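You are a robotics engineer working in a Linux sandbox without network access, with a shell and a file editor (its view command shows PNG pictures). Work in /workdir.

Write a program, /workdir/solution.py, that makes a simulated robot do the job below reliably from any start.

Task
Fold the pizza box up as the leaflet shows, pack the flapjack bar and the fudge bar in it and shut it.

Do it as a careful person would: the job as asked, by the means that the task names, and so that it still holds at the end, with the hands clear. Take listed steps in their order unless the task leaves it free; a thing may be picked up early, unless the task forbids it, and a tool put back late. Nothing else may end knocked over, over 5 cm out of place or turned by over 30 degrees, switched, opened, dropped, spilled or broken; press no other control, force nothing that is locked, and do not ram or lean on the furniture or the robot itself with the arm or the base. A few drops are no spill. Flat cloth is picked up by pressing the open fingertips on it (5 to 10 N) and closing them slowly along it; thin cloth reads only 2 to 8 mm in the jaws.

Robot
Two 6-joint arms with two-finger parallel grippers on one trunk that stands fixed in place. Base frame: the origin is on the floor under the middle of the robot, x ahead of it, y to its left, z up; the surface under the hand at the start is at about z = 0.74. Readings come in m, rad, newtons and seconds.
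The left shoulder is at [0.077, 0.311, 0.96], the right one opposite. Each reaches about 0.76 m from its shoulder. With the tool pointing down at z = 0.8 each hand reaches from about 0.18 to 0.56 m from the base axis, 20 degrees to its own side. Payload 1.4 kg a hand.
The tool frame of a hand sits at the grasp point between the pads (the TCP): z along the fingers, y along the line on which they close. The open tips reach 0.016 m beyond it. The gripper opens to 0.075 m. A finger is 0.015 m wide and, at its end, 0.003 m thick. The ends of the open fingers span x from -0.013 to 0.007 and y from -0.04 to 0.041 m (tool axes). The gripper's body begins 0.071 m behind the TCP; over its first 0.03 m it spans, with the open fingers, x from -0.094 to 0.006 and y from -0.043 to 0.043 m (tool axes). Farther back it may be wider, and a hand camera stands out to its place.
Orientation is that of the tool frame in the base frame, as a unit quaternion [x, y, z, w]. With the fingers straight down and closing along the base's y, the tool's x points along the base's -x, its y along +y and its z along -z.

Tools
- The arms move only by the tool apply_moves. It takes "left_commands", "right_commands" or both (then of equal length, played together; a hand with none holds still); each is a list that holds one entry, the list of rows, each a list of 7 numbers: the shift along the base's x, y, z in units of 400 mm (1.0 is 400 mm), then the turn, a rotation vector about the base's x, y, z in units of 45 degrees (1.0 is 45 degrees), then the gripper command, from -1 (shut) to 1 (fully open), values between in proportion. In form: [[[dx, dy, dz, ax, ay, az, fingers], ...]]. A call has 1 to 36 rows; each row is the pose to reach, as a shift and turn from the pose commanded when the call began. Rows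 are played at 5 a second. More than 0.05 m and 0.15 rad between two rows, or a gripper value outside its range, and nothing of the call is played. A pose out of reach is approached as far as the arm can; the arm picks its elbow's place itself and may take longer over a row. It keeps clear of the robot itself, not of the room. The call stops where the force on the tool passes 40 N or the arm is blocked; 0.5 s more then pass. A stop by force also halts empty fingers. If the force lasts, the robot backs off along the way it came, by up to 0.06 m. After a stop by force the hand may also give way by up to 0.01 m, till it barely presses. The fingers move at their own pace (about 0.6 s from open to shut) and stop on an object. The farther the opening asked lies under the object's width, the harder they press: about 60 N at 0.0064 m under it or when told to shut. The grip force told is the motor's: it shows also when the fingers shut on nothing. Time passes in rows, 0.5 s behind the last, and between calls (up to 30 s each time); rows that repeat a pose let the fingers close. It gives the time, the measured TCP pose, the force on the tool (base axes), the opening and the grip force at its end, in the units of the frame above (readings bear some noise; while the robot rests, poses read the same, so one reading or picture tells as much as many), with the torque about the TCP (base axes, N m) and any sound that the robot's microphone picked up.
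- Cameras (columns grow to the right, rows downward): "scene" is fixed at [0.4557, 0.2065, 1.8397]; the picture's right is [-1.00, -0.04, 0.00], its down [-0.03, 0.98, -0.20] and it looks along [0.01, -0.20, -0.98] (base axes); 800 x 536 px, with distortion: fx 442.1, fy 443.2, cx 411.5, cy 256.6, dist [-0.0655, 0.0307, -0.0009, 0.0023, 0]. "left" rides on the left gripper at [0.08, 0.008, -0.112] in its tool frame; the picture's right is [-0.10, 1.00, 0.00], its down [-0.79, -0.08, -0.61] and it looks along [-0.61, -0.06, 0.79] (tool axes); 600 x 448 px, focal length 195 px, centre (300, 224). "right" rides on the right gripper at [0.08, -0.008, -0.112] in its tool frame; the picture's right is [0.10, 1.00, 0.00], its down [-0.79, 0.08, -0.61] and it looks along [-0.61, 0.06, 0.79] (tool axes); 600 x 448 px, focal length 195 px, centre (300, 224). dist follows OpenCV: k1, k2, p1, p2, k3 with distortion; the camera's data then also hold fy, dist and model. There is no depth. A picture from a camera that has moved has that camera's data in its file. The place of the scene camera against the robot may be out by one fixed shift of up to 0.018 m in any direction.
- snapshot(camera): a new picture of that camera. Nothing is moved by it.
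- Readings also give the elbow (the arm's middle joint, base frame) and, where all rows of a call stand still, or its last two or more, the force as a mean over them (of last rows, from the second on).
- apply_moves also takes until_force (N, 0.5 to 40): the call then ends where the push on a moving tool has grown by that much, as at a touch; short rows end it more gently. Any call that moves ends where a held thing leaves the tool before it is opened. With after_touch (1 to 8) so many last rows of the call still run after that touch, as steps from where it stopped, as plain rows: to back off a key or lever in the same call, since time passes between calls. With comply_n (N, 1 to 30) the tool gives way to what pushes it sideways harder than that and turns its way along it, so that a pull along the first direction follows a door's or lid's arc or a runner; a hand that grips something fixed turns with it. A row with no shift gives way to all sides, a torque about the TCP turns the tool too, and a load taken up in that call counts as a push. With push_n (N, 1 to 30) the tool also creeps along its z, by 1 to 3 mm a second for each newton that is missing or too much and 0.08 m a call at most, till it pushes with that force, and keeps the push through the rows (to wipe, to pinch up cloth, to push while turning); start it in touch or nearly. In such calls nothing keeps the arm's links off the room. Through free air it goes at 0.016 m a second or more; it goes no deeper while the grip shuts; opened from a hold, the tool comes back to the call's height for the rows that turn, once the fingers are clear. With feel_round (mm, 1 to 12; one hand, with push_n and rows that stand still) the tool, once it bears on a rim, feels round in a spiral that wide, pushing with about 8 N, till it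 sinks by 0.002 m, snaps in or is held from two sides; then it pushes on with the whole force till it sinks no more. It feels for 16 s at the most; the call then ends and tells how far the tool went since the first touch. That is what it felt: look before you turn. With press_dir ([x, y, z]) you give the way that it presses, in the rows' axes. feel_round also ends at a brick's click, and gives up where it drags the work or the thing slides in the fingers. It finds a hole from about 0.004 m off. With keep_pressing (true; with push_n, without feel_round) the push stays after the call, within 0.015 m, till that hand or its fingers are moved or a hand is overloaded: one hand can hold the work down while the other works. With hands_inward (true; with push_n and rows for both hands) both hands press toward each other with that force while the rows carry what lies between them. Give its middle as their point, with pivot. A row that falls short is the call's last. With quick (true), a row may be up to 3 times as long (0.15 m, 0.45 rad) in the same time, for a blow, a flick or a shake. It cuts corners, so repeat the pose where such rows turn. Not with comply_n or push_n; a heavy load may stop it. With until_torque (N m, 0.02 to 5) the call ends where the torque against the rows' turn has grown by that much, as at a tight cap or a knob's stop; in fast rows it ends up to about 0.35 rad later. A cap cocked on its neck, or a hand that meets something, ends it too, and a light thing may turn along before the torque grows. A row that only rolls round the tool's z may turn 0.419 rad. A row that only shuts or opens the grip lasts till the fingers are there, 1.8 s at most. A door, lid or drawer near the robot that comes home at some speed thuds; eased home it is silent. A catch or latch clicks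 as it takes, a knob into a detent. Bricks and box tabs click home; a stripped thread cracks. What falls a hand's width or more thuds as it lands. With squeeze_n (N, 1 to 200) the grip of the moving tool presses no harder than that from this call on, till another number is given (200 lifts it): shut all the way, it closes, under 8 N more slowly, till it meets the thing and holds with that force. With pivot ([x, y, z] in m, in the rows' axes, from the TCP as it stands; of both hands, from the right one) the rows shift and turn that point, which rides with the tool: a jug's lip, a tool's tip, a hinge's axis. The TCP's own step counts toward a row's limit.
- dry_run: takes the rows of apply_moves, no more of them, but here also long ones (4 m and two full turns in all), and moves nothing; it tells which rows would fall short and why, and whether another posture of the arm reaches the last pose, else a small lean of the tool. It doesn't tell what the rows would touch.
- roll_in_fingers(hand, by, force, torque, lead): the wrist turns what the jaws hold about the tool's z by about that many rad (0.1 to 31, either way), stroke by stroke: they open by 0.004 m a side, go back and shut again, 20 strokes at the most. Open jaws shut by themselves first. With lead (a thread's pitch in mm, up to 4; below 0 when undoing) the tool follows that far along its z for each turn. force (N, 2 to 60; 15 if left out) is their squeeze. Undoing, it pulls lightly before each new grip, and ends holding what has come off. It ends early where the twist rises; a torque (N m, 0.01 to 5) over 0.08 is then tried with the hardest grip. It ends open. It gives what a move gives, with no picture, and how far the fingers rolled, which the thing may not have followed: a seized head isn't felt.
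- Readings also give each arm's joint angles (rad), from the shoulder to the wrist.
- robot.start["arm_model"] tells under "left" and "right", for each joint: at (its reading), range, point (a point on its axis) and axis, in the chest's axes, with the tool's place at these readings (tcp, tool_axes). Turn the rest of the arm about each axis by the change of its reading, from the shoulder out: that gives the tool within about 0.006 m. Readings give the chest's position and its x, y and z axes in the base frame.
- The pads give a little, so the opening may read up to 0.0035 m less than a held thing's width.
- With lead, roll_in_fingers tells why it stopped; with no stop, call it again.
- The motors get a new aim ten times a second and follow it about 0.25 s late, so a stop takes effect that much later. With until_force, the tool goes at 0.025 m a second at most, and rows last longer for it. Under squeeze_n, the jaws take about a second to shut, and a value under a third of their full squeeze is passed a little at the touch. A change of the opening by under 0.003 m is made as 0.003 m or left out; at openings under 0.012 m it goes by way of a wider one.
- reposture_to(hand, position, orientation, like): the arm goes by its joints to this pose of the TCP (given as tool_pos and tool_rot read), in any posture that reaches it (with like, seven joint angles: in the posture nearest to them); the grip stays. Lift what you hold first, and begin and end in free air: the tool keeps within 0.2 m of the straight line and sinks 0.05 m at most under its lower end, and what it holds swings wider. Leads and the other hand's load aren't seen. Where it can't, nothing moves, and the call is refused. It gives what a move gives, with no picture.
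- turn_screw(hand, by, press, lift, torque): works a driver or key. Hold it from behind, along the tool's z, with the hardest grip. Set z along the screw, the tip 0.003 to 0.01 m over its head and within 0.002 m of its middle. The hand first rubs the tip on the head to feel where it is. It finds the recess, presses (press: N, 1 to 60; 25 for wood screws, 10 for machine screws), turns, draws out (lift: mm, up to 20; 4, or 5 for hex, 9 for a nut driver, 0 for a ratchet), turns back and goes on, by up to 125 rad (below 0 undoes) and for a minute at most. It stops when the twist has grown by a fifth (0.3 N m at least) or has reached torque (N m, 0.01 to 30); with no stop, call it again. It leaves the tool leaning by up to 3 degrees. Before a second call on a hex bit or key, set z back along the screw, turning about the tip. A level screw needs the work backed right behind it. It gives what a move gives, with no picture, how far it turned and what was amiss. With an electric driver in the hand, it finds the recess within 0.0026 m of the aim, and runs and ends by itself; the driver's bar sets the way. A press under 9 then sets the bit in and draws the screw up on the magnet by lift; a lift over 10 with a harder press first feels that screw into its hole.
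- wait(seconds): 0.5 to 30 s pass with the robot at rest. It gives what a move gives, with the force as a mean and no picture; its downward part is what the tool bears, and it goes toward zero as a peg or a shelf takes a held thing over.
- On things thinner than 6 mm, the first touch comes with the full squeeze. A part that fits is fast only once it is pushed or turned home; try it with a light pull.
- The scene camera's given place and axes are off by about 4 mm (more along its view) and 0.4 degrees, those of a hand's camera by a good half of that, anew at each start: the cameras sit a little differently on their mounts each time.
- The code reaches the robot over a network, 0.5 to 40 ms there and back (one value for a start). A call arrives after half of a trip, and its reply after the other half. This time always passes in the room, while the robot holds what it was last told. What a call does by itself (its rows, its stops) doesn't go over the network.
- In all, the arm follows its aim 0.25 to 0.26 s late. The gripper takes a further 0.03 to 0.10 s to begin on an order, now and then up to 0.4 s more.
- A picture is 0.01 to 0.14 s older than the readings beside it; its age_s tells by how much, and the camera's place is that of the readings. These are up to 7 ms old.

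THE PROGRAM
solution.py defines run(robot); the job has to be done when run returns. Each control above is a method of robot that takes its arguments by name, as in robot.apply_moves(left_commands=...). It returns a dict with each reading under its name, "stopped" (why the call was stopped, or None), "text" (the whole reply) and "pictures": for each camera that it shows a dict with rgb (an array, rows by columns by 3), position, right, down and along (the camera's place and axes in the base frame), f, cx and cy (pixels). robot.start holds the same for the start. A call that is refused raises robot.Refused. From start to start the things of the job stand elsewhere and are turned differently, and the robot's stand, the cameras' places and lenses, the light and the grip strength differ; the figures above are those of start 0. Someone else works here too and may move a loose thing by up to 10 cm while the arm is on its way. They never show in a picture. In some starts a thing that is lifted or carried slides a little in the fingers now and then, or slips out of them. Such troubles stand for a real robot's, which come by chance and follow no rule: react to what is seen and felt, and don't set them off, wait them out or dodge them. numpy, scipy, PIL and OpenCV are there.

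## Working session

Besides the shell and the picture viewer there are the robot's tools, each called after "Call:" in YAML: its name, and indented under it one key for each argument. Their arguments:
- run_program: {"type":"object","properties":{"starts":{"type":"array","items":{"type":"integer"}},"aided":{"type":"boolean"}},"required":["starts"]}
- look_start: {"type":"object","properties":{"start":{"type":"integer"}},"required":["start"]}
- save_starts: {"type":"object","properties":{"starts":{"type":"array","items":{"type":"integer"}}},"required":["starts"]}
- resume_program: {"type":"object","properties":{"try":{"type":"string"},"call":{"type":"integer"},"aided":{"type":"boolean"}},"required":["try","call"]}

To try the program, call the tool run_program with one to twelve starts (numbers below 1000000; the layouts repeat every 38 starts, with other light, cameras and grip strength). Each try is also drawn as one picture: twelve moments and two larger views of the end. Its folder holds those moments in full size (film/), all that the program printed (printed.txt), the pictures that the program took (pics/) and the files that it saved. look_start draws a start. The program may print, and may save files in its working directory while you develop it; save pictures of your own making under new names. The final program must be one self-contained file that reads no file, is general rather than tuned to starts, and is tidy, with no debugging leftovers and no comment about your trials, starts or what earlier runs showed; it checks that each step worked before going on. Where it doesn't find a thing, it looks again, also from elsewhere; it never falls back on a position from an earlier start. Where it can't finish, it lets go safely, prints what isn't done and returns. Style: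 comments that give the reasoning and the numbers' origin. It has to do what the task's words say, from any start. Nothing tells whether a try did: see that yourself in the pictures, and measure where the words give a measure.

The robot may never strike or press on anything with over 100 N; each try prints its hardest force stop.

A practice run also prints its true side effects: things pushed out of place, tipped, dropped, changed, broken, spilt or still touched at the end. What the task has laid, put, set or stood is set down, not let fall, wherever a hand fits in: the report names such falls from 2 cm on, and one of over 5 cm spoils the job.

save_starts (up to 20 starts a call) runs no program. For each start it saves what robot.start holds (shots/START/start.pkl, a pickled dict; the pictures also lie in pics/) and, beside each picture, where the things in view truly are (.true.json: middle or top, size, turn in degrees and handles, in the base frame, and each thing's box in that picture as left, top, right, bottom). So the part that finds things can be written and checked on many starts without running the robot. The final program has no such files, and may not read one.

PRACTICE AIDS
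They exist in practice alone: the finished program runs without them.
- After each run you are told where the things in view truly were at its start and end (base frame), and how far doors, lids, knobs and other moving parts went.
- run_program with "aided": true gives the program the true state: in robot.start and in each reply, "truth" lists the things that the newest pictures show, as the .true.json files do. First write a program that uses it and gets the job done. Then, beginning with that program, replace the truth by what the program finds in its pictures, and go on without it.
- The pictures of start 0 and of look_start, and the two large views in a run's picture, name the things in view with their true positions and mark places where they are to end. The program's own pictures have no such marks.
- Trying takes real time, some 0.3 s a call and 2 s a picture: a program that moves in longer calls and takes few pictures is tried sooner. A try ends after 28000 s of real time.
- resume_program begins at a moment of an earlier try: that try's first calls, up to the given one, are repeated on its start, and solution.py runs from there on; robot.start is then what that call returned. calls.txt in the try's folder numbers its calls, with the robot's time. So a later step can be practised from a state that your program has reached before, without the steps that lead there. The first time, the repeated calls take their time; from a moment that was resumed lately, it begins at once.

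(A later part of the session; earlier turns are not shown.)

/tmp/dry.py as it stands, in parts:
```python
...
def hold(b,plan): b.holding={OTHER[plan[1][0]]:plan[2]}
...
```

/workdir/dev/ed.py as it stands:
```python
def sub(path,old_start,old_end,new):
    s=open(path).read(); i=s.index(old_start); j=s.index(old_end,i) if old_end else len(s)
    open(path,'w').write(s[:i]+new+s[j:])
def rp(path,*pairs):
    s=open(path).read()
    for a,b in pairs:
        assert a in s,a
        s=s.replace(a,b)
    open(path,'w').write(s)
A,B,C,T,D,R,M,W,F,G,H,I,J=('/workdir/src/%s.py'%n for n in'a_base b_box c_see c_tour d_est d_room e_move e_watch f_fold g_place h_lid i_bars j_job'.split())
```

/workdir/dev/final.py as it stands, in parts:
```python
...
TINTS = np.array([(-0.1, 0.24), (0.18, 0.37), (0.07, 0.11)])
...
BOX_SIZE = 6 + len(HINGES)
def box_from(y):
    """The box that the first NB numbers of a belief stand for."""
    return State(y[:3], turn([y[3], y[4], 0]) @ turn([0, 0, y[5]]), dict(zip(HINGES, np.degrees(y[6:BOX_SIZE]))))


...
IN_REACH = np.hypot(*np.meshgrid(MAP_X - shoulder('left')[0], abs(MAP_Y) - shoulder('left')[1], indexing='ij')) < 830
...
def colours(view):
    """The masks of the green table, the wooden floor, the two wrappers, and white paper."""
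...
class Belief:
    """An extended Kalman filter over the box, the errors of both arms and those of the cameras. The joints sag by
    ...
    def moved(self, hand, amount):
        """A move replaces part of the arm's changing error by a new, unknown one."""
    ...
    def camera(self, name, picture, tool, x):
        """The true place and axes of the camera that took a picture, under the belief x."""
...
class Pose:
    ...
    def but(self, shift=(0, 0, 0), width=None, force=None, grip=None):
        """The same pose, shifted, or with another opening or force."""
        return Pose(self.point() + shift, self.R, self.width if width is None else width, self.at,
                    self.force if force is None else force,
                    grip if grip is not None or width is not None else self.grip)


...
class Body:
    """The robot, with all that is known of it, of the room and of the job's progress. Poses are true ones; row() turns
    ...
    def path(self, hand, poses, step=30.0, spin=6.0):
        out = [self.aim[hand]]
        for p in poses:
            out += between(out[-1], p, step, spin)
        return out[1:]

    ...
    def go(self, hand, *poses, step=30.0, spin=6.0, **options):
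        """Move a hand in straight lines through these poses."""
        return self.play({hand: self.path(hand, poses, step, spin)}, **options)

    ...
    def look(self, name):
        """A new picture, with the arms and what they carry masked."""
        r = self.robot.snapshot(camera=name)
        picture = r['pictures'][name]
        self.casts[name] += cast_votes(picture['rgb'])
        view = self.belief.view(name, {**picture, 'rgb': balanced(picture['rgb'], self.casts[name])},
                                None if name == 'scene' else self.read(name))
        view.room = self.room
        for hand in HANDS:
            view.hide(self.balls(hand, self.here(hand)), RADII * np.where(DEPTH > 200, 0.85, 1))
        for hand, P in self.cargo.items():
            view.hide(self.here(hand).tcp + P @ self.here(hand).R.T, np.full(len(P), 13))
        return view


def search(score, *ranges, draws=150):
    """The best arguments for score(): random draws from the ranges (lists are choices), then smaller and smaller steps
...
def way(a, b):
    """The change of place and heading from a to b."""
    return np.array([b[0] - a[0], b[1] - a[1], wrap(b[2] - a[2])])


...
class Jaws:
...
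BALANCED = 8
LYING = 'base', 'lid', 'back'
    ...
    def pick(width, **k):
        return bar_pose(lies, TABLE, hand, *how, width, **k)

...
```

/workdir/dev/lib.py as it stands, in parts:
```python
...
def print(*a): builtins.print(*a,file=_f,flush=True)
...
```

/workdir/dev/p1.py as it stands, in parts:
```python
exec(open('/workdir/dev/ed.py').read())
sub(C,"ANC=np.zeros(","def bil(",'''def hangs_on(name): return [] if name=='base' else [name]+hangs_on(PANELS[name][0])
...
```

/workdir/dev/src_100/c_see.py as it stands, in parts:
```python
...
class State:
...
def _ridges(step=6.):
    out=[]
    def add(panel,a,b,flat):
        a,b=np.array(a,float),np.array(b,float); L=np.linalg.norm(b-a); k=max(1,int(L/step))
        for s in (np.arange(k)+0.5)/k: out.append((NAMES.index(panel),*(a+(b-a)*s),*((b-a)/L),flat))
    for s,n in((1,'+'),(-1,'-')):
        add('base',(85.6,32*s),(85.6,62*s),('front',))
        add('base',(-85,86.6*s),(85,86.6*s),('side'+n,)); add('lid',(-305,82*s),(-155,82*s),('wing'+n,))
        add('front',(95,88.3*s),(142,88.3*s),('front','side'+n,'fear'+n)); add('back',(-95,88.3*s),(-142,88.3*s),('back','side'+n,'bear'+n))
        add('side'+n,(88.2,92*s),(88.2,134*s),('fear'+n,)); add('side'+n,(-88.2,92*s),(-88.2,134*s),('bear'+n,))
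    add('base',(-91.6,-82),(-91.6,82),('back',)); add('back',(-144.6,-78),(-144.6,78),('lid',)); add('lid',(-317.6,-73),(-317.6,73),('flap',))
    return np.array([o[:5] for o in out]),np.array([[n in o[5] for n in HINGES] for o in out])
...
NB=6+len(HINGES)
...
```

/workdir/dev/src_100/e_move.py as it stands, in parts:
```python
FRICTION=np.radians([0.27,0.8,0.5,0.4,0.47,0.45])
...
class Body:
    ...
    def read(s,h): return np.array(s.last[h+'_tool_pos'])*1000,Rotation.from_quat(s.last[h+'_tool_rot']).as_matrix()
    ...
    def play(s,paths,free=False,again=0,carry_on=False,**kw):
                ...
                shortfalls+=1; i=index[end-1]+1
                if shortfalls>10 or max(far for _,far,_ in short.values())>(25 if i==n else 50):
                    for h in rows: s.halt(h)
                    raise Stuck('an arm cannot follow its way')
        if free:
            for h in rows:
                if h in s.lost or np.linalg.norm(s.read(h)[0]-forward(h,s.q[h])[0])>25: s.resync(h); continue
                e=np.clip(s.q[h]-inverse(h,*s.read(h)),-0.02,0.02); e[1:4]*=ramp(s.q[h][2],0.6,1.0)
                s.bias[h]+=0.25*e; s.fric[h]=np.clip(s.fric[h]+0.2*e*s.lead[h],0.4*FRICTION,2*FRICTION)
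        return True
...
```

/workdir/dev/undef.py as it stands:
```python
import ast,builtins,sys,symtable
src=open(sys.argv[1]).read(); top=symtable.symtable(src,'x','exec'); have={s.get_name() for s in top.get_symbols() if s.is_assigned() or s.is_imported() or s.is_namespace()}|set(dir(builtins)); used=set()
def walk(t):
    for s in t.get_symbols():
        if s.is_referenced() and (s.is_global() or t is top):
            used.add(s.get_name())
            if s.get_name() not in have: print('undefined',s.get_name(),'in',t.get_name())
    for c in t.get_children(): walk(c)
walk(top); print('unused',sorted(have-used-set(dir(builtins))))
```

```bash
cd /workdir; cp -r src dev/src_102; cat > /tmp/edit.py <<'EOF'
exec(open('/workdir/dev/ed.py').read())
rp(M,("s.bias[h]+=0.25*e; s.fric[h]=np.clip(s.fric[h]+0.2*e*s.lead[h],0.4*FRICTION,2*FRICTION)","s.bias[h]+=0.25*e; felt=s.fric[h]+0.2*e*s.lead[h]; s.fric[h]=np.clip(felt,0.4*FRICTION,2*FRICTION)"))
t=open(C).read()
a=t.index("    for s,n in((1,'+'),(-1,'-')):"); z=t.index("    add('base',(-91.6,-82)")
import re
blk=re.sub(r'\*s\)','*sign)',t[a:z]).replace("for s,n in","for sign,n in")
open(C,'w').write(t[:a]+blk+t[z:]); print(blk)
EOF
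python3 /tmp/edit.py; sed -n 248,312p src/f_fold.py | cut -c1-260; grep -n "def let_go" -A6 src/*.py | cut -c1-260;  grep -n "def plan_lay" -A8 src/*.py | cut -c1-260; grep -n "def path\|def update\|def put" -A5 src/e_move.py src/d_est.py | cut -c1-260; grep -n "def take_hold" -A2 src/f_fold.py | cut -c1-200; grep -n "def fold_flap" -A14 src/f_fold.py | cut -c1-360; grep -n "def elbow_room" -A8 src/g_place.py | cut -c1-300; grep -n "def band" -A10 src/c_tour.py | cut -c1-260
```

```text
    for sign,n in((1,'+'),(-1,'-')):
        add('base',(85.6,32*sign),(85.6,62*sign),('front',))
        add('base',(-85,86.6*sign),(85,86.6*sign),('side'+n,)); add('lid',(-305,82*sign),(-155,82*sign),('wing'+n,))
        add('front',(95,88.3*sign),(142,88.3*sign),('front','side'+n,'fear'+n)); add('back',(-95,88.3*sign),(-142,88.3*sign),('back','side'+n,'bear'+n))
        add('side'+n,(88.2,92*sign),(88.2,134*sign),('fear'+n,)); add('side'+n,(-88.2,92*sign),(-88.2,134*sign),('bear'+n,))

def curl_pose(J,total,scoop,gap=0):
    """The inner fingertip behind the inner wall, until that has come up and leans over the ears."""
    a=curled(total); under=max(total,104+scoop)
    tip=arc(53,a['front'])+arc(6.9,a['front']+a['top'])+arc(52.3,total)-arc(np.interp(total,[80,125],[24,20]),under)+arc(np.interp(total,[100,170],[3.5,1.3]),under-90)
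    if tip[1]<0.5: tip+=arc((0.5-tip[1])/np.sin(np.radians(under)),under)
    force=[np.interp(total,[30,70,110,148],v) for v in([0,-3,-3,-2.5],[0,1.2,-0.3,-2])]
    return J.pose(-1,tip+[gap,0],np.interp(total,[85,140],[scoop,-15]),np.interp(total,[100,150],[0,62]),force)
# total angle: the inner fingertip's place (out, up), the opening and the force (out, up)
OVER={158:(-35,76,62,-3,-2),168:(-28,68,62,0.5,-3),183:(-27,58,55,1,-5),205:(-30,45,40,1,-6)}
def over_pose(J,total):
    """The fingertip slides out along the inner wall for a long lever, then draws the front wall back off the ears, which it would jam, and presses down."""
    out,up,w,*force=OVER[total]; return J.pose(-1,(out,up),-15,w,force)
ROLLED={'front':90,'top':82,'inner':97,'side+':89,'side-':89,'fear+':90,'fear-':90}
UNROLLED=(((84,94),(73,83),(95,105)),((74,92),(25,55),(85,120)),((38,66),(10,22),(20,85)),((10,40),(8,18),(15,55)))
def plan_press(b,st,h,other,draws=100):
    st=with_angles(st,ROLLED); return plan_hold(b,st,h,((88,88),(-68,68),52),[Card(st)],other,draws,26)
def curled_up(st): return bend(st,'inner')>75
def wedged(st): return st.ang['front']>75 and st.ang['front']+bend(st,'inner')>215
def plan_roll(b,st,draws=100):
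    touch=('front','top','inner','fear+','fear-'); cards=[Card(st)]+[Card(with_angles(st,curled(a))) for a in(110,158,205,270)]
    def keys(h,sign,along,pitch,scoop):
        J=Jaws(st,'front',h,sign,along,pitch); first=roll_start(J,st,scoop); poses=curl_pose(J,110,scoop),cover_pose(J,scoop,60) if curled_up(st) else over_pose(J,158),over_pose(J,205),J.pose(1,(1.3,16),0,35)
        return [(first.but(Z*50),cards[0],()),(first,cards[0],touch)]+[(pt,c,touch) for pt,c in zip(poses,cards[1:])][int(curled_up(st)):]
    def plan(h,span):
        def worth(sign,along,pitch,scoop): return rate(b,h,keys(h,sign,along,pitch,scoop))-0.1*abs(pitch+20*sign*np.sign(along))-0.1*(scoop+40)-0.08*(45-abs(along))
        score,how=search(worth,[1,-1],span,(-40,40),(-40,-22),draws=draws*2//3)
        if score>-15: score=min(score,plan_press(b,st,OTHER[h],b.bulk(h,Jaws(st,'front',h,*how[:3]).pose(0,(-3,10),0,9)),draws//2)[0]+3)
        return score,[h]+how,keys(h,*how),((-42,10),(-65,65),0)
    return best_pair(b,st,[plan(h,span) for h in HANDS for span in((-45,-20),(20,45))],draws)
def upright_pose(J,front,start,scoop,**kw):
    """The outer pad stands the front wall up; the curled inner wall, 58 mm long, passes between the jaws."""
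    return scoop_pose(J,53,front,start,max(scoop,-28),w=70,**kw)
def cover_pose(J,scoop,w):
    """With the outer pad on the upright front wall, the hand leans out until the inner fingertip is above the inner wall's edge."""
    return J.pose(1,(1.3,42),scoop,w,(-2,0))
def roll_start(J,st,scoop):
    """Where the fingers begin: before the inner wall's edge, or astride the front if an earlier go has left it curled."""
    if curled_up(st): return upright_pose(J,st.ang['front'],st.ang['front'],scoop,gap=16)
    if st.ang['front']<30: return curl_pose(J,st.ang['front']+bend(st,'inner'),scoop,gap=18).but(f=(0,0,0))
    return curl_pose(J,118,scoop,gap=18).but(f=(0,0,0))
def roll_over(b,plan):
    """Carry the inner wall's edge up, over the ears and down, then seat its tabs."""
    _,(*how,scoop),hold=plan; h=how[0]; take_hold(b,h,hold)
    st=b.est.box(); b.travel(h,roll_start(Jaws(st,'front',*how),st,scoop).but(Z*50)); st=observe(b,h)
    J=Jaws(st,'front',*how); last=min(st.ang['front']+bend(st,'inner'),118); clicks=max(b.clicks+1,2); loose={n:(72,92) for n in ROLLED if n[-1] in'+-'}
    b.outcomes=tuple({**dict(zip(('front','top','inner'),ranges)),**loose} for ranges in UNROLLED)
    shift=follow(b,h,[roll_start(J,st,scoop)],step=14)
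    if curled_up(st):
        now=st.ang['front']; shift=follow(b,h,[upright_pose(J,a,now,scoop,force=(0,2)) for a in np.linspace(now,90,7)],shift*0.7,step=5,most=12,squeeze_n=20); rep(b,h,'upright')
        shift=follow(b,h,[cover_pose(J,scoop,w) for w in(70,70,60,50,50)],shift*0.7,step=5,most=12); rep(b,h,'cover')
    else:
        for a in(a for a in(80,115,140) if a>last):
            shift=follow(b,h,[curl_pose(J,t,scoop) for t in np.linspace(last,a,6)[1:]],shift*0.7,step=8 if a<100 else 4,most=12,squeeze_n=20); rep(b,h,str(a)); last=a
        pt=over_pose(J,158); shift=settle(b,h,pt,follow(b,h,[pt,pt],shift*0.7,step=4,most=16),1,most=16); shift-=J.out*(shift@J.out); rep(b,h,'158')
    for a in(168,183,205)[2*curled_up(st):]: shift=follow(b,h,[over_pose(J,a)]*2,shift*0.7,step=3,most=12); rep(b,h,str(a))
    if b.err[2]<-7: b.go(h,*[b.aim[h].but(f=J.out*5-Z*14)]*3,step=3,again=1,carry_on=True); rep(b,h,'harder')
    heard=b.clicks; close_wall(b,h,J,shift*[1,1,0])
    if b.width(h)<5: b.outcomes=b.outcomes[2:]
    try: seat_tabs(b,h,J,clicks)
    finally:
        if b.clicks>=heard+2: b.locked=True; b.est.fix(ROLLED); b.outcomes=({},)
    b.go(h,*[b.here(h).but(w=26 if b.locked else 60)]*2,squeeze_n=200,again=1,carry_on=True); come_clear(b); make_way(b,OTHER[h]); st=review(b,h)
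    if b.clicks>=2 and st.ang['front']+bend(st,'inner')>258: b.locked=True; b.est.fix(ROLLED)
def close_wall(b,h,J,shift):
    """Work the jaws down over the double wall and squeeze it, in turns. Fingertips on the floor would jam, so they are lifted off it first."""
src/f_fold.py:126:def let_go(b,h):
src/f_fold.py-127-    if h not in b.holding: return
src/f_fold.py-128-    g=OTHER[h]; pt=b.aim[h].but(f=(0,0,0)); up=pt.but(Z*65)
src/f_fold.py-129-    if apart(b.balls(h,up),b.bulk(g))<20: b.travel(g,rest_pose(g))
src/f_fold.py-130-    del b.holding[h]; b.go(h,pt,up,step=20)
src/f_fold.py-131-def come_clear(b):
src/f_fold.py-132-    """End all pushing. A hand that is above the work leaves first; else both are lifted off it together, so that neither gets in the other's way, and then drawn apart."""
src/h_lid.py:7:def plan_lay(b,st,draws=100):
src/h_lid.py-8-    now=lid_angle(st); cards=[Card(st),Card(with_angles(st,raised(0)))]
src/h_lid.py-9-    def keys(*how): return [(lay_pose(st,how[0],a,*how[1:]),c,touch) for a,c,touch in((now+15,cards[0],()),(now,cards[0],('lid',)),(0,cards[1],('lid',)))]
src/h_lid.py-10-    def plan(h):
src/h_lid.py-11-        score,how=search(lambda *x:rate(b,h,keys(h,*x))-0.05*np.hypot(*x[2:4]),(90,190),(-50,50),(-20,40),(-30,30),(-100,100),draws=draws)
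src/h_lid.py-12-        return score,[h]+how,keys(h,*how),FLOOR
src/h_lid.py-13-    return best_pair(b,st,[plan(h) for h in HANDS],draws)
src/h_lid.py-14-def lay_lid(b,plan):
src/h_lid.py-15-    """Lay the lid back on the table, which has to bear it while its wings and its flap are creased."""
src/e_move.py:59:    def path(s,h,pts,step=30.,spin=6.):
src/e_move.py-60-        out=[s.aim[h]]
src/e_move.py-61-        for p in pts: out+=between(out[-1],p,step,spin)
src/e_move.py-62-        return out[1:]
src/e_move.py-63-    def row(s,h,pt):
src/e_move.py-64-        q=s.est.joints(h,pt.tcp,pt.R); s.lead[h]=np.clip(s.lead[h]+(q-s.q[h])/0.003,-1,1); s.q[h]=q
--
src/d_est.py:22:    def update(s,f,cols,value,sd):
src/d_est.py-23-        y,H=s.jac(f,cols); S=H@s.P@H.T+np.diag(np.square(sd)); K=s.P@H.T@np.linalg.inv(S)
src/d_est.py-24-        s.x=s.x+K@(value-y); s.P=s.P-K@S@K.T
src/d_est.py-25-    def box(s): return box_from(s.x)
src/d_est.py-26-    def loosen(s,place=0,yaw=0,creases=0):
src/d_est.py-27-        """Allow for a slide of the box and for a change in the creases that have been folded."""
--
src/d_est.py:32:    def put(s,i,value,sd): s.x[i]=value; s.P[i,:]=0; s.P[:,i]=0; s.P[i,i]=sd*sd
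src/d_est.py-33-    def expect(s,name,deg,sd): s.put(6+HINGES.index(name),np.radians(deg),np.radians(sd))
src/d_est.py-34-    def fix(s,angles):
src/d_est.py-35-        for name,deg in angles.items(): s.expect(name,deg,0.7); s.free[HINGES.index(name)]=False
src/d_est.py-36-    def moved(s,h,amount):
src/d_est.py-37-        i=np.arange(ARM[h]+22,ARM[h]+28); k=np.exp(-amount)
147:def take_hold(b,h,how):
148-    """Have the other hand hold the box for hand h. 18 N on the card gives 10 N of friction, twice what a fold takes."""
149-    g=OTHER[h]; let_go(b,h)
85:def fold_flap(b,name,plan,least,most):
86-    """Pinch the flap up, further each time, until it rests at `least` degrees or the card has slid out of good reach."""
87-    def spread(low,high):
88-        low,high=low-4,max(high,low+5); top=0.2*(low+high)
89-        return {name:(low-top,high-top),'top':(top-3,top+3)} if name=='inner' else {name:(low,high)}
90-    room,how=plan; h=how[0]; make_way(b,OTHER[h]); let_go(b,h)
91-    b.travel(h,Jaws(b.est.box(),FLAPS[name][0],*how).pin(15,0,OPEN,up=30+40*(name=='inner' or bend(b.est.box(),name)>15))); st=observe(b,h); overloads=b.overloads; nearest=min(to_leaflet(b,st)-5,5)
92-    for _ in range(5):
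93-        now=bend(st,name); firmness=max(1-0.06*(b.overloads-overloads),0.65)
94-        if now>=least or to_leaflet(b,st)<nearest or b.spare(h,Jaws(st,FLAPS[name][0],*how).pin(6,FLAT_LEAN,OPEN,27),Card(st),NAMES)<min(room-8,-2): return
95-        goal,squeeze,hold=(50,17,2) if now<LOW else (70,10,2) if now<22 else (145,11,2 if now<38 else 4)
96-        b.outcomes=(spread(now,rest_angle(goal+25)),)
97-        b.outcomes=(spread(now,rest_angle(pinch_pass(b,name,how,min(goal,most),squeeze,hold,firmness))),); st=review(b,h)
98-# ---------------------------------------------------------------- holding the card down
99-RIM=((89,89),(-55,55),52)
59:def elbow_room(b,points,place):
60-    """How far (mm) the card at this place keeps from the chest, the leaflet and each bar, and from hanging too far over the table's edge."""
61-    P=points@rot(Z,place[2]).T+[*place[:2],TABLE]; solid=beyond(P,b.room.solids()).min(0); edge=b.room.on_table(P)
62-    return np.r_[solid-[10,20,10,10][:len(solid)],edge.min()+65,edge[points[:,0]>-95].min()+25]
63-def to_leaflet(b,st): return elbow_room(b,rim_points(st),place_of(st))[1]+20
64-def find_place(b,st,step,now):
65-    """A place to which the box can be slid and where the step has more room than `now`. The likeliest places are tried first."""
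66-    here=place_of(st); points=rim_points(st); tight=np.minimum(elbow_room(b,points,here)-3,0); best=(now+4,None); tried=[]
67-    places=PLACES if handles(st) else PLACES[PLACES[:,2]==60]*[1,1,0]+here*Z
10:def band(vw, hue, half, sat):
11-    """How surely each pixel has this hue (degrees, in View's sense) and at least this saturation."""
12-    return (ramp(-abs(wrap(vw.hue - hue)), -half - 6, -half + 6) * ramp(vw.sat, 0.7 * sat, 1.2 * sat) * ramp(vw.val, 35, 60)).astype(np.float32)
13-
14-
15-def colours(vw):
16-    return {'table': band(vw, HUE - 58, 32, 0.16), 'floor': band(vw, HUE + 34, 15, 0.33) * (1 - ramp(vw.sat, 0.8, 1.0)).astype(np.float32),
17-            'flapjack': band(vw, 82, 14, 0.78), 'fudge': band(vw, -130, 22, 0.3),
18-            'white': ((1 - ramp(vw.sat, 0.13, 0.2)) * ramp(vw.val, 105, 140)).astype(np.float32)}
19-
20-
```

```bash
cd /workdir; cat > /tmp/edit.py <<'EOF'
exec(open('/workdir/dev/ed.py').read())
import re
t=open(F).read()
t=t.replace('Have the other hand hold the box for hand h.','Have the other hand hold the box for this one.')
a=t.index("def curl_pose"); z=t.index("def close_wall")
blk=t[a:z]; assert not re.search(r'\blean\b(?! out)',re.sub(r'""".*?"""','',blk))
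t=t[:a]+re.sub(r'\bscoop\b','lean',blk)+t[z:]
open(F,'w').write(t)
N1,N2='/workdir/dev/notes1.txt','/workdir/dev/notes2.txt'
rp(N1,("The box that the first NB numbers","The box that the first BOX_SIZE numbers"),
 ("@ NB= ||","@ TINTS= || The log ratios (red to green, green to blue) of the table, the card and grey things under a neutral camera.\n@ IN_REACH= || The part of the map where a bar can matter: an arm reaches 760 mm, and a bar is 55 mm from its middle to its end. Things of like colour that stand farther off are ignored.\n@ NB= ||"),
 ("== Belief.update f=function\n","== Belief.update f=function\nTake in that a function of the belief was measured as `value`, give or take sd.\n== Belief.put\nReplace one number of the belief by a value that is tied to no other.\n"),
 ("@ s.tries= ||","@ s.casts= || Each camera's votes for its colour cast, summed over all its pictures, since one picture may show too few colours.\n@ s.tries= ||"),
 ("== Body.row\n","== Body.path\nThe rows' poses from the hand's present aim through these way points.\n== Body.row\n"),
 ("A new picture, with the arms and what they carry masked.","A new picture, freed of its colour cast, with the arms and what they carry masked."))
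rp(N2,("== roll_over scoop=lean","== roll_over"),
 ("@ b.go(h,pick(54) || Close slowly from just outside the bar, so that the first touch is light.\n",
  "@ lower= || A bar that has slipped out before is taken up to 4 mm lower.\n@ b.go(h,grasp.but(w=54) || Close slowly from just outside the bar, so that the first touch is light.\n@ forsqueezein || Soft food dents from about 7 N on, and under 5 N the wrapper slides out of the pads. The squeeze is raised only until the motor tells of a hold between the two.\n"),
 ("== bar_reach\nThe least clearance of a grasp of a bar at this place, at these heights above it.\n",""),
 ("== pack_bar\n","== pack_bar\n@ hemmed= || Where the box itself bars the grasp, it is the box that is moved.\n"),
 ("== take_hold\n","== let_go\nLift a hand that holds the box off it, after the other one has left if that is in the way.\n== take_hold\n"),
 ("== plan_lay\n","== plan_lay\nThe best pose for pushing the lid back down, and a hold on the floor for the other hand.\n"),
 ("== find_place\n","== to_leaflet\nThe gap between the card and the leaflet.\n== find_place\n"),
 ("== fold_flap\n","== fold_flap\n@ nearest= || A pinch may drag the light blank along; the passes end before that brings it up to the leaflet.\n"))
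rp(N1,("@ BALANCED= ||","@ LYING= || The panels that lie flat, and that a hand at a bar may come as near as it comes to the table.\n@ BALANCED= ||"))
EOF
python3 /tmp/edit.py; python3 dev/tidy.py; python3 dev/undef.py dev/final.py; python3 -c "
import sys; sys.path.insert(0,'dev'); import final; print('ok')"; grep -n "def carry_bar" -A82 dev/final.py
```

```text
clash inverse h hand
3810 lines 176754 bytes; too long: []
unused ['name', 'run']
ok
3387:def carry_bar(body, name, hand, how, goal, floor, lift):
3388-    """Take a bar across its width with a light grip, lift it this high and set it down at goal(). If the way is barred,
3389-    it is put back.
3390-    """
3391-    make_way(body, OTHER[hand])
3392-    let_go(body, hand)
3393-    lies = np.array(body.room.bars[name], float)
3394-    boxed = floor > TABLE
3395-
3396-    def pick(width, **k):
3397-        return bar_pose(lies, TABLE, hand, *how, width, **k)
3398-
3399-    def put(width, **k):
3400-        return bar_pose(goal(), floor, hand, *how, width, **k)
3401-
3402-    def held():
3403-        return abs(body.width(hand) - BAR[1]) < 7
3404-
3405-    def carry(*poses, step=14):
3406-        return body.go(hand, *(pose.but(grip=30) for pose in poses), step=step) and held()
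3407-
3408-    body.travel(hand, pick(OPEN, up=50))
3409-    if not sight_bar(body, hand, name):
3410-        return
3411-    lies = body.room.bars[name]
3412-    # A bar that has slipped out before is taken up to 4 mm lower.
3413-    lower = -Z * min(2 * body.tries['miss the ' + name], 4)
3414-    shift = follow(body, hand, [pick(OPEN, up=25)], step=14)
3415-    shift = follow(body, hand, [pick(OPEN).but(lower)], shift * 0.8, step=10, most=14)
3416-    shift = follow(body, hand, [pick(60).but(lower)], shift * 0.8, step=5, most=14)
3417-    grasp = pick(48).but(lower + shift * 0.8, grip=30)
3418-    # Close slowly from just outside the bar, so that the first touch is light.
3419-    body.go(hand, grasp.but(width=54), step=5)
3420-    # Soft food dents from about 7 N on, and under 5 N the wrapper slides out of the pads. The squeeze is raised only
3421-    # until the motor tells of a hold between the two.
3422-    for squeeze in (5, 7, 8):
3423-        body.go(hand, *[grasp] * 6, squeeze_n=squeeze)
3424-        if body.last[hand + '_finger_force'] > 5.5 or not held():
3425-            break
3426-    del body.room.bars[name]
3427-    body.tries['miss the ' + name] += not held()
3428-    body.cargo[hand] = (bar_points(lies) - pick(48).tcp) @ pick(48).R
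3429-    trail = [pick(48, up=lift)]
3430-    # The grip is checked after every stretch. Over the box a last picture corrects the aim, and the bar is let go only
3431-    # when it rests on the floor.
3432-    with suppress(Stuck):
3433-        lack, poses = (body.route(hand, put(48, up=95 if boxed else lift), trail[0]) if lift > 1
3434-                       else (0, [put(48, up=lift)]))
3435-        lifted = lack > -8 and held() and carry(*trail)
3436-        trail += poses if lifted else []
3437-        if lifted and carry(*poses, step=22):
3438-            if boxed:
3439-                observe(body, hand)
3440-            carry(*(put(48, up=z) for z in ((75, 12) if boxed else (min(lift, 12),))), *[put(48, up=-3)] * 2, step=10)
3441-    # Still in the air with the bar: go back the way it came and set it down.
3442-    if held() and body.here(hand).point(body.aim[hand].at)[2] > TABLE + 30:
3443-        nearest = int(np.argmin([np.linalg.norm(pose.tcp - body.aim[hand].tcp) for pose in trail]))
3444-        body.outcomes = ({},)
3445-        carry(*trail[nearest::-1], *[pick(48, up=-3)] * 2)
3446-    body.cargo = {}
3447-    body.go(hand, *[body.aim[hand].but(width=np.clip(body.width(hand) + 11, 60, OPEN))] * 2, step=12, squeeze_n=200,
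3448-            again=1, carry_on=True)
3449-    body.go(hand, body.aim[hand].but(Z * max(TABLE + (95 if boxed else 65) - body.aim[hand].point()[2], 0)), step=12,
3450-            again=1, carry_on=True)
3451-    body.room.bars[name] = lies
3452-    # See where the bar really lies.
3453-    view = body.look(hand)
3454-    body.belief.see(view)
3455-    score, *place = find_bar(body.belief.view(hand, view.picture, view.tool), name)
3456-    if score > 0.42 and (boxed or unit([*place[:2], TABLE] - view.p)[2] < -0.6):
3457-        note_bar(body, name, place)
3458-    else:
3459-        seek_bar(body, name)
3460-
3461-
3462-def bar_reach(body, name, place, hand, how, card, *ups):
3463-    """The clearance of a grasp at these heights, and with the jaws nearly shut on the bar, so that no wall gets between
3464-    them.
3465-    """
3466-    return min(body.spare(hand, bar_pose(place, TABLE, hand, *how, width, up), card, LYING, bar=name)
3467-               for width, up in [(OPEN, up) for up in ups] + [(54, 0)] * (len(ups) > 1))
3468-
3469-
```

```bash
cd /workdir; cat > /tmp/edit.py <<'EOF'
exec(open('/workdir/dev/ed.py').read())
rp('/workdir/dev/notes2.txt',("Soft food dents from about 7 N on, and under 5 N the wrapper slides out of the pads. The squeeze is raised only until the motor tells of a hold between the two.","Under about 5 N the wrapper slides out of the pads, yet a hard grip spoils soft food. So the squeeze is raised in small steps, and only until the motor tells of such a hold."))
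EOF
python3 /tmp/edit.py; python3 dev/tidy.py; cp dev/final.py solution.py; python3 -c "import solution; print('ok')"; grep -n "open(\|pickle\|truth\|print(" solution.py
```

```text
clash inverse h hand
3810 lines 176767 bytes; too long: []
ok
3808:    print(news)
3810:        print('Out of order: the back wall went up only after the wings had been folded.')
```

Call:
run_program:
  starts: [85,86,87,88,89,90,91,92,93,94,95,96]
  aided: false

```text
start 85: the program ran to its end; ended at 1294 s after 563 calls; force stops 1, the hardest at 40 N; side effects: none; picture: runs/103_start85/film.png
truly, at the start (base frame, m): pizza box middle [0.403, -0.129, 0.741], turned 116.0 degrees; flapjack bar middle [0.57, 0.179, 0.748], turned 94.0 degrees; pizza box inside top [0.401, -0.129, 0.743], turned 116.0 degrees; fudge bar middle [0.67, 0.077, 0.748], turned 99.0 degrees; pizza box back wall middle [0.296, -0.181, 0.741], turned to -0.0 degrees (shut 90.0, open 0.0); pizza box left side middle [0.453, -0.23, 0.741], turned to 0.0 degrees (shut 90.0, open 0.0); pizza box left back ear middle [0.347, -0.282, 0.741], turned to 0.0 degrees (shut 90.0, open 0.0); pizza box right side middle [0.352, -0.027, 0.741], turned to 0.0 degrees (shut 90.0, open 0.0); pizza box right back ear middle [0.247, -0.079, 0.741], turned to 0.0 degrees (shut 90.0, open 0.0); pizza box lid middle [0.195, -0.231, 0.741], turned to 0.0 degrees (shut 90.0, open 0.0); pizza box front wall middle [0.509, -0.076, 0.741], turned to -0.0 degrees (shut 90.0, open 0.0); pizza box left lid wing middle [0.238, -0.325, 0.741], turned to 0.0 degrees (shut 90.0, open 0.0); pizza box wall top middle [0.535, -0.063, 0.741], turned to -0.0 degrees (shut 90.0, open 0.0); pizza box left front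 ear middle [0.558, -0.178, 0.741], turned to -0.0 degrees (shut 90.0, open 0.0); pizza box right lid wing middle [0.147, -0.14, 0.741], turned to 0.0 degrees (shut 90.0, open 0.0); pizza box right front ear middle [0.458, 0.025, 0.741], turned to -0.0 degrees (shut 90.0, open 0.0)
truly, at the end (base frame, m): pizza box middle [0.439, 0.002, 0.741], turned 179.0 degrees; flapjack bar middle [0.442, -0.037, 0.751], turned 180.0 degrees; pizza box inside top [0.439, 0.001, 0.743], turned 179.0 degrees; fudge bar middle [0.447, 0.03, 0.751], turned 179.0 degrees; pizza box right back ear middle [0.38, -0.085, 0.768], turned to 89.7 degrees (shut 90.0, open 0.0); pizza box wall top middle [0.44, 0.091, 0.795], turned to 88.9 degrees (shut 90.0, open 0.0); pizza box front wall middle [0.44, 0.094, 0.768], turned to 89.5 degrees (shut 90.0, open 0.0); pizza box back wall middle [0.438, -0.089, 0.768], turned to 90.2 degrees (shut 90.0, open 0.0); pizza box inner wall middle [0.44, 0.087, 0.768], turned to 90.3 degrees (shut 90.0, open 0.0); pizza box lid flap middle [0.44, 0.084, 0.766], turned to 88.3 degrees (shut 90.0, open 0.0); pizza box right side middle [0.352, 0.003, 0.768], turned to 89.5 degrees (shut 90.0, open 0.0); pizza box right lid wing middle [0.357, 0.001, 0.77], turned to 90.0 degrees (shut 90.0, open 0.0)
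truly, parts that move: pizza box back wall turns from 90 (shut) to 0 (open) degrees: -0 at the start, -1.5 to 90.5 on the way, 90.2 at the end; pizza box left side turns from 90 (shut) to 0 (open) degrees: 0 at the start, 0 to 141.5 on the way, 89.5 at the end; pizza box left back ear turns from 90 (shut) to 0 (open) degrees: 0 at the start, -14.1 to 160.9 on the way, 89.9 at the end; pizza box right side turns from 90 (shut) to 0 (open) degrees: 0 at the start, 0 to 139.4 on the way, 89.5 at the end; pizza box right back ear turns from 90 (shut) to 0 (open) degrees: 0 at the start, -6.9 to 155.3 on the way, 89.7 at the end; pizza box lid turns from 90 (shut) to 0 (open) degrees: 0 at the start, -7.7 to 91.9 on the way, 91.9 at the end; pizza box front wall turns from 90 (shut) to 0 (open) degrees: -0 at the start, -0.1 to 92 on the way, 89.5 at the end; pizza box left lid wing turns from 90 (shut) to 0 (open) degrees: 0 at the start, 0 to 154.8 on the way, 88.1 at the end
The box is folded, packed and shut.

start 86: the program ran to its end; ended at 1515 s after 673 calls; force stops 2, the hardest at 40 N; side effects: none; picture: runs/103_start86/film.png
truly, at the start (base frame, m): pizza box middle [0.351, -0.053, 0.741], turned 160.0 degrees; flapjack bar middle [0.584, 0.187, 0.748], turned -2.0 degrees; pizza box inside top [0.35, -0.054, 0.743], turned 160.0 degrees; fudge bar middle [0.717, 0.048, 0.748], turned -7.0 degrees; pizza box back wall middle [0.311, -0.164, 0.741], turned to -0.0 degrees (shut 90.0, open 0.0); pizza box right back ear middle [0.205, -0.126, 0.741], turned to 0.0 degrees (shut 90.0, open 0.0); pizza box left back ear middle [0.418, -0.201, 0.741], turned to 0.0 degrees (shut 90.0, open 0.0); pizza box right side middle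 [0.244, -0.015, 0.741], turned to 0.0 degrees (shut 90.0, open 0.0); pizza box lid middle [0.273, -0.271, 0.741], turned to 0.0 degrees (shut 90.0, open 0.0); pizza box right lid wing middle [0.175, -0.24, 0.741], turned to 0.0 degrees (shut 90.0, open 0.0); pizza box left side middle [0.457, -0.091, 0.741], turned to 0.0 degrees (shut 90.0, open 0.0); pizza box left lid wing middle [0.369, -0.308, 0.741], turned to 0.0 degrees (shut 90.0, open 0.0); pizza box front wall middle [0.39, 0.059, 0.741], turned to -0.0 degrees (shut 90.0, open 0.0); pizza box right front ear middle [0.283, 0.096, 0.741], turned to -0.0 degrees (shut 90.0, open 0.0); pizza box lid flap middle [0.237, -0.373, 0.741], turned to 0.0 degrees (shut 90.0, open 0.0); pizza box wall top middle [0.4, 0.087, 0.741], turned to -0.0 degrees (shut 90.0, open 0.0)
truly, at the end (base frame, m): pizza box middle [0.449, -0.002, 0.741], turned 174.0 degrees; flapjack bar middle [0.449, -0.037, 0.751], turned -6.0 degrees; pizza box inside top [0.449, -0.004, 0.743], turned 174.0 degrees; fudge bar middle [0.454, 0.031, 0.751], turned -8.0 degrees; leaflet middle [0.602, -0.365, 0.873], turned -123.0 degrees; pizza box right back ear middle [0.382, -0.084, 0.768], turned to 90.2 degrees (shut 90.0, open 0.0); pizza box back wall middle [0.439, -0.094, 0.768], turned to 88.4 degrees (shut 90.0, open 0.0); pizza box wall top middle [0.459, 0.086, 0.795], turned to 88.6 degrees (shut 90.0, open 0.0); pizza box front wall middle [0.459, 0.089, 0.768], turned to 89.5 degrees (shut 90.0, open 0.0); pizza box inner wall middle [0.459, 0.082, 0.769], turned to 90.7 degrees (shut 90.0, open 0.0); pizza box lid flap middle [0.458, 0.078, 0.766], turned to 86.1 degrees (shut 90.0, open 0.0); pizza box right side middle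 [0.363, 0.007, 0.768], turned to 89.6 degrees (shut 90.0, open 0.0); pizza box right lid wing middle [0.367, 0.003, 0.77], turned to 88.4 degrees (shut 90.0, open 0.0)
truly, parts that move: pizza box back wall turns from 90 (shut) to 0 (open) degrees: -0 at the start, -1.5 to 90.5 on the way, 88.4 at the end; pizza box right back ear turns from 90 (shut) to 0 (open) degrees: 0 at the start, -12.1 to 161.9 on the way, 90.2 at the end; pizza box left back ear turns from 90 (shut) to 0 (open) degrees: 0 at the start, -11.7 to 171.4 on the way, 90.5 at the end; pizza box right side turns from 90 (shut) to 0 (open) degrees: 0 at the start, 0 to 140.5 on the way, 89.6 at the end; pizza box lid turns from 90 (shut) to 0 (open) degrees: 0 at the start, -5.2 to 93.8 on the way, 93.8 at the end; pizza box right lid wing turns from 90 (shut) to 0 (open) degrees: 0 at the start, 0 to 151.3 on the way, 88.4 at the end; pizza box left side turns from 90 (shut) to 0 (open) degrees: 0 at the start, 0 to 140.3 on the way, 89.6 at the end; pizza box left lid wing turns from 90 (shut) to 0 (open) degrees: 0 at the start, 0 to 155.6 on the way, 88.1 at the end
The box is folded, packed and shut.

start 87: the program ran to its end; ended at 1552 s after 644 calls; force stops 3, the hardest at 40 N; side effects: none; picture: runs/103_start87/film.png
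truly, at the start (base frame, m): pizza box middle [0.389, -0.167, 0.741], turned 130.0 degrees; flapjack bar middle [0.502, 0.139, 0.748], turned -36.0 degrees; pizza box inside top [0.388, -0.168, 0.743], turned 130.0 degrees; fudge bar middle [0.599, 0.002, 0.748], turned -126.0 degrees; pizza box back wall middle [0.298, -0.242, 0.741], turned to -0.0 degrees (shut 90.0, open 0.0); pizza box right side middle [0.317, -0.08, 0.741], turned to 0.0 degrees (shut 90.0, open 0.0); pizza box right back ear middle [0.227, -0.155, 0.741], turned to 0.0 degrees (shut 90.0, open 0.0); pizza box left side middle [0.461, -0.254, 0.741], turned to 0.0 degrees (shut 90.0, open 0.0); pizza box left back ear middle [0.371, -0.329, 0.741], turned to 0.0 degrees (shut 90.0, open 0.0); pizza box front wall middle [0.481, -0.092, 0.741], turned to -0.0 degrees (shut 90.0, open 0.0); pizza box lid middle [0.211, -0.314, 0.741], turned to 0.0 degrees (shut 90.0, open 0.0); pizza box right front ear middle [0.408, -0.005, 0.741], turned to -0.0 degrees (shut 90.0, open 0.0); pizza box wall top middle [0.504, -0.073, 0.741], turned to -0.0 degrees (shut 90.0, open 0.0); pizza box left front ear middle [0.552, -0.18, 0.741], turned to -0.0 degrees (shut 90.0, open 0.0); pizza box right lid wing middle [0.143, -0.237, 0.741], turned to 0.0 degrees (shut 90.0, open 0.0); pizza box left lid wing middle [0.274, -0.396, 0.741], turned to 0.0 degrees (shut 90.0, open 0.0)
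truly, at the end (base frame, m): pizza box middle [0.462, 0.029, 0.741], turned 163.0 degrees; flapjack bar middle [0.476, 0.06, 0.751], turned -19.0 degrees; pizza box inside top [0.462, 0.027, 0.743], turned 163.0 degrees; fudge bar middle [0.459, -0.01, 0.751], turned 163.0 degrees; leaflet middle [0.564, -0.39, 0.873], turned -143.0 degrees; pizza box wall top middle [0.488, 0.114, 0.795], turned to 81.2 degrees (shut 90.0, open 0.0); pizza box right side middle [0.379, 0.054, 0.768], turned to 89.5 degrees (shut 90.0, open 0.0); pizza box front wall middle [0.489, 0.117, 0.768], turned to 89.5 degrees (shut 90.0, open 0.0); pizza box right lid wing middle [0.383, 0.051, 0.77], turned to 90.5 degrees (shut 90.0, open 0.0); pizza box inner wall middle [0.487, 0.11, 0.769], turned to 97.9 degrees (shut 90.0, open 0.0); pizza box lid flap middle [0.486, 0.106, 0.766], turned to 87.8 degrees (shut 90.0, open 0.0); pizza box right back ear middle [0.381, -0.039, 0.768], turned to 89.6 degrees (shut 90.0, open 0.0); pizza box back wall middle [0.435, -0.059, 0.768], turned to 89.8 degrees (shut 90.0, open 0.0); pizza box lid middle [0.461, 0.024, 0.791], turned to 92.4 degrees (shut 90.0, open 0.0)
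truly, parts that move: pizza box back wall turns from 90 (shut) to 0 (open) degrees: -0 at the start, -0.8 to 90.5 on the way, 89.8 at the end; pizza box right side turns from 90 (shut) to 0 (open) degrees: 0 at the start, 0 to 142.7 on the way, 89.5 at the end; pizza box right back ear turns from 90 (shut) to 0 (open) degrees: 0 at the start, -17.8 to 160.3 on the way, 89.6 at the end; pizza box left side turns from 90 (shut) to 0 (open) degrees: 0 at the start, 0 to 139.8 on the way, 89.5 at the end; pizza box left back ear turns from 90 (shut) to 0 (open) degrees: 0 at the start, -10.5 to 159.3 on the way, 89.6 at the end; pizza box front wall turns from 90 (shut) to 0 (open) degrees: -0 at the start, -0.3 to 93.6 on the way, 89.5 at the end; pizza box lid turns from 90 (shut) to 0 (open) degrees: 0 at the start, -7.4 to 92.4 on the way, 92.4 at the end; pizza box right front ear turns from 90 (shut) to 0 (open) degrees: -0 at the start, -17.8 to 150.9 on the way, 89.6 at the end
The box is folded, packed and shut.

start 88: the program ran to its end; ended at 1604 s after 704 calls; force stops 3, the hardest at 40 N; side effects: none; picture: runs/103_start88/film.png
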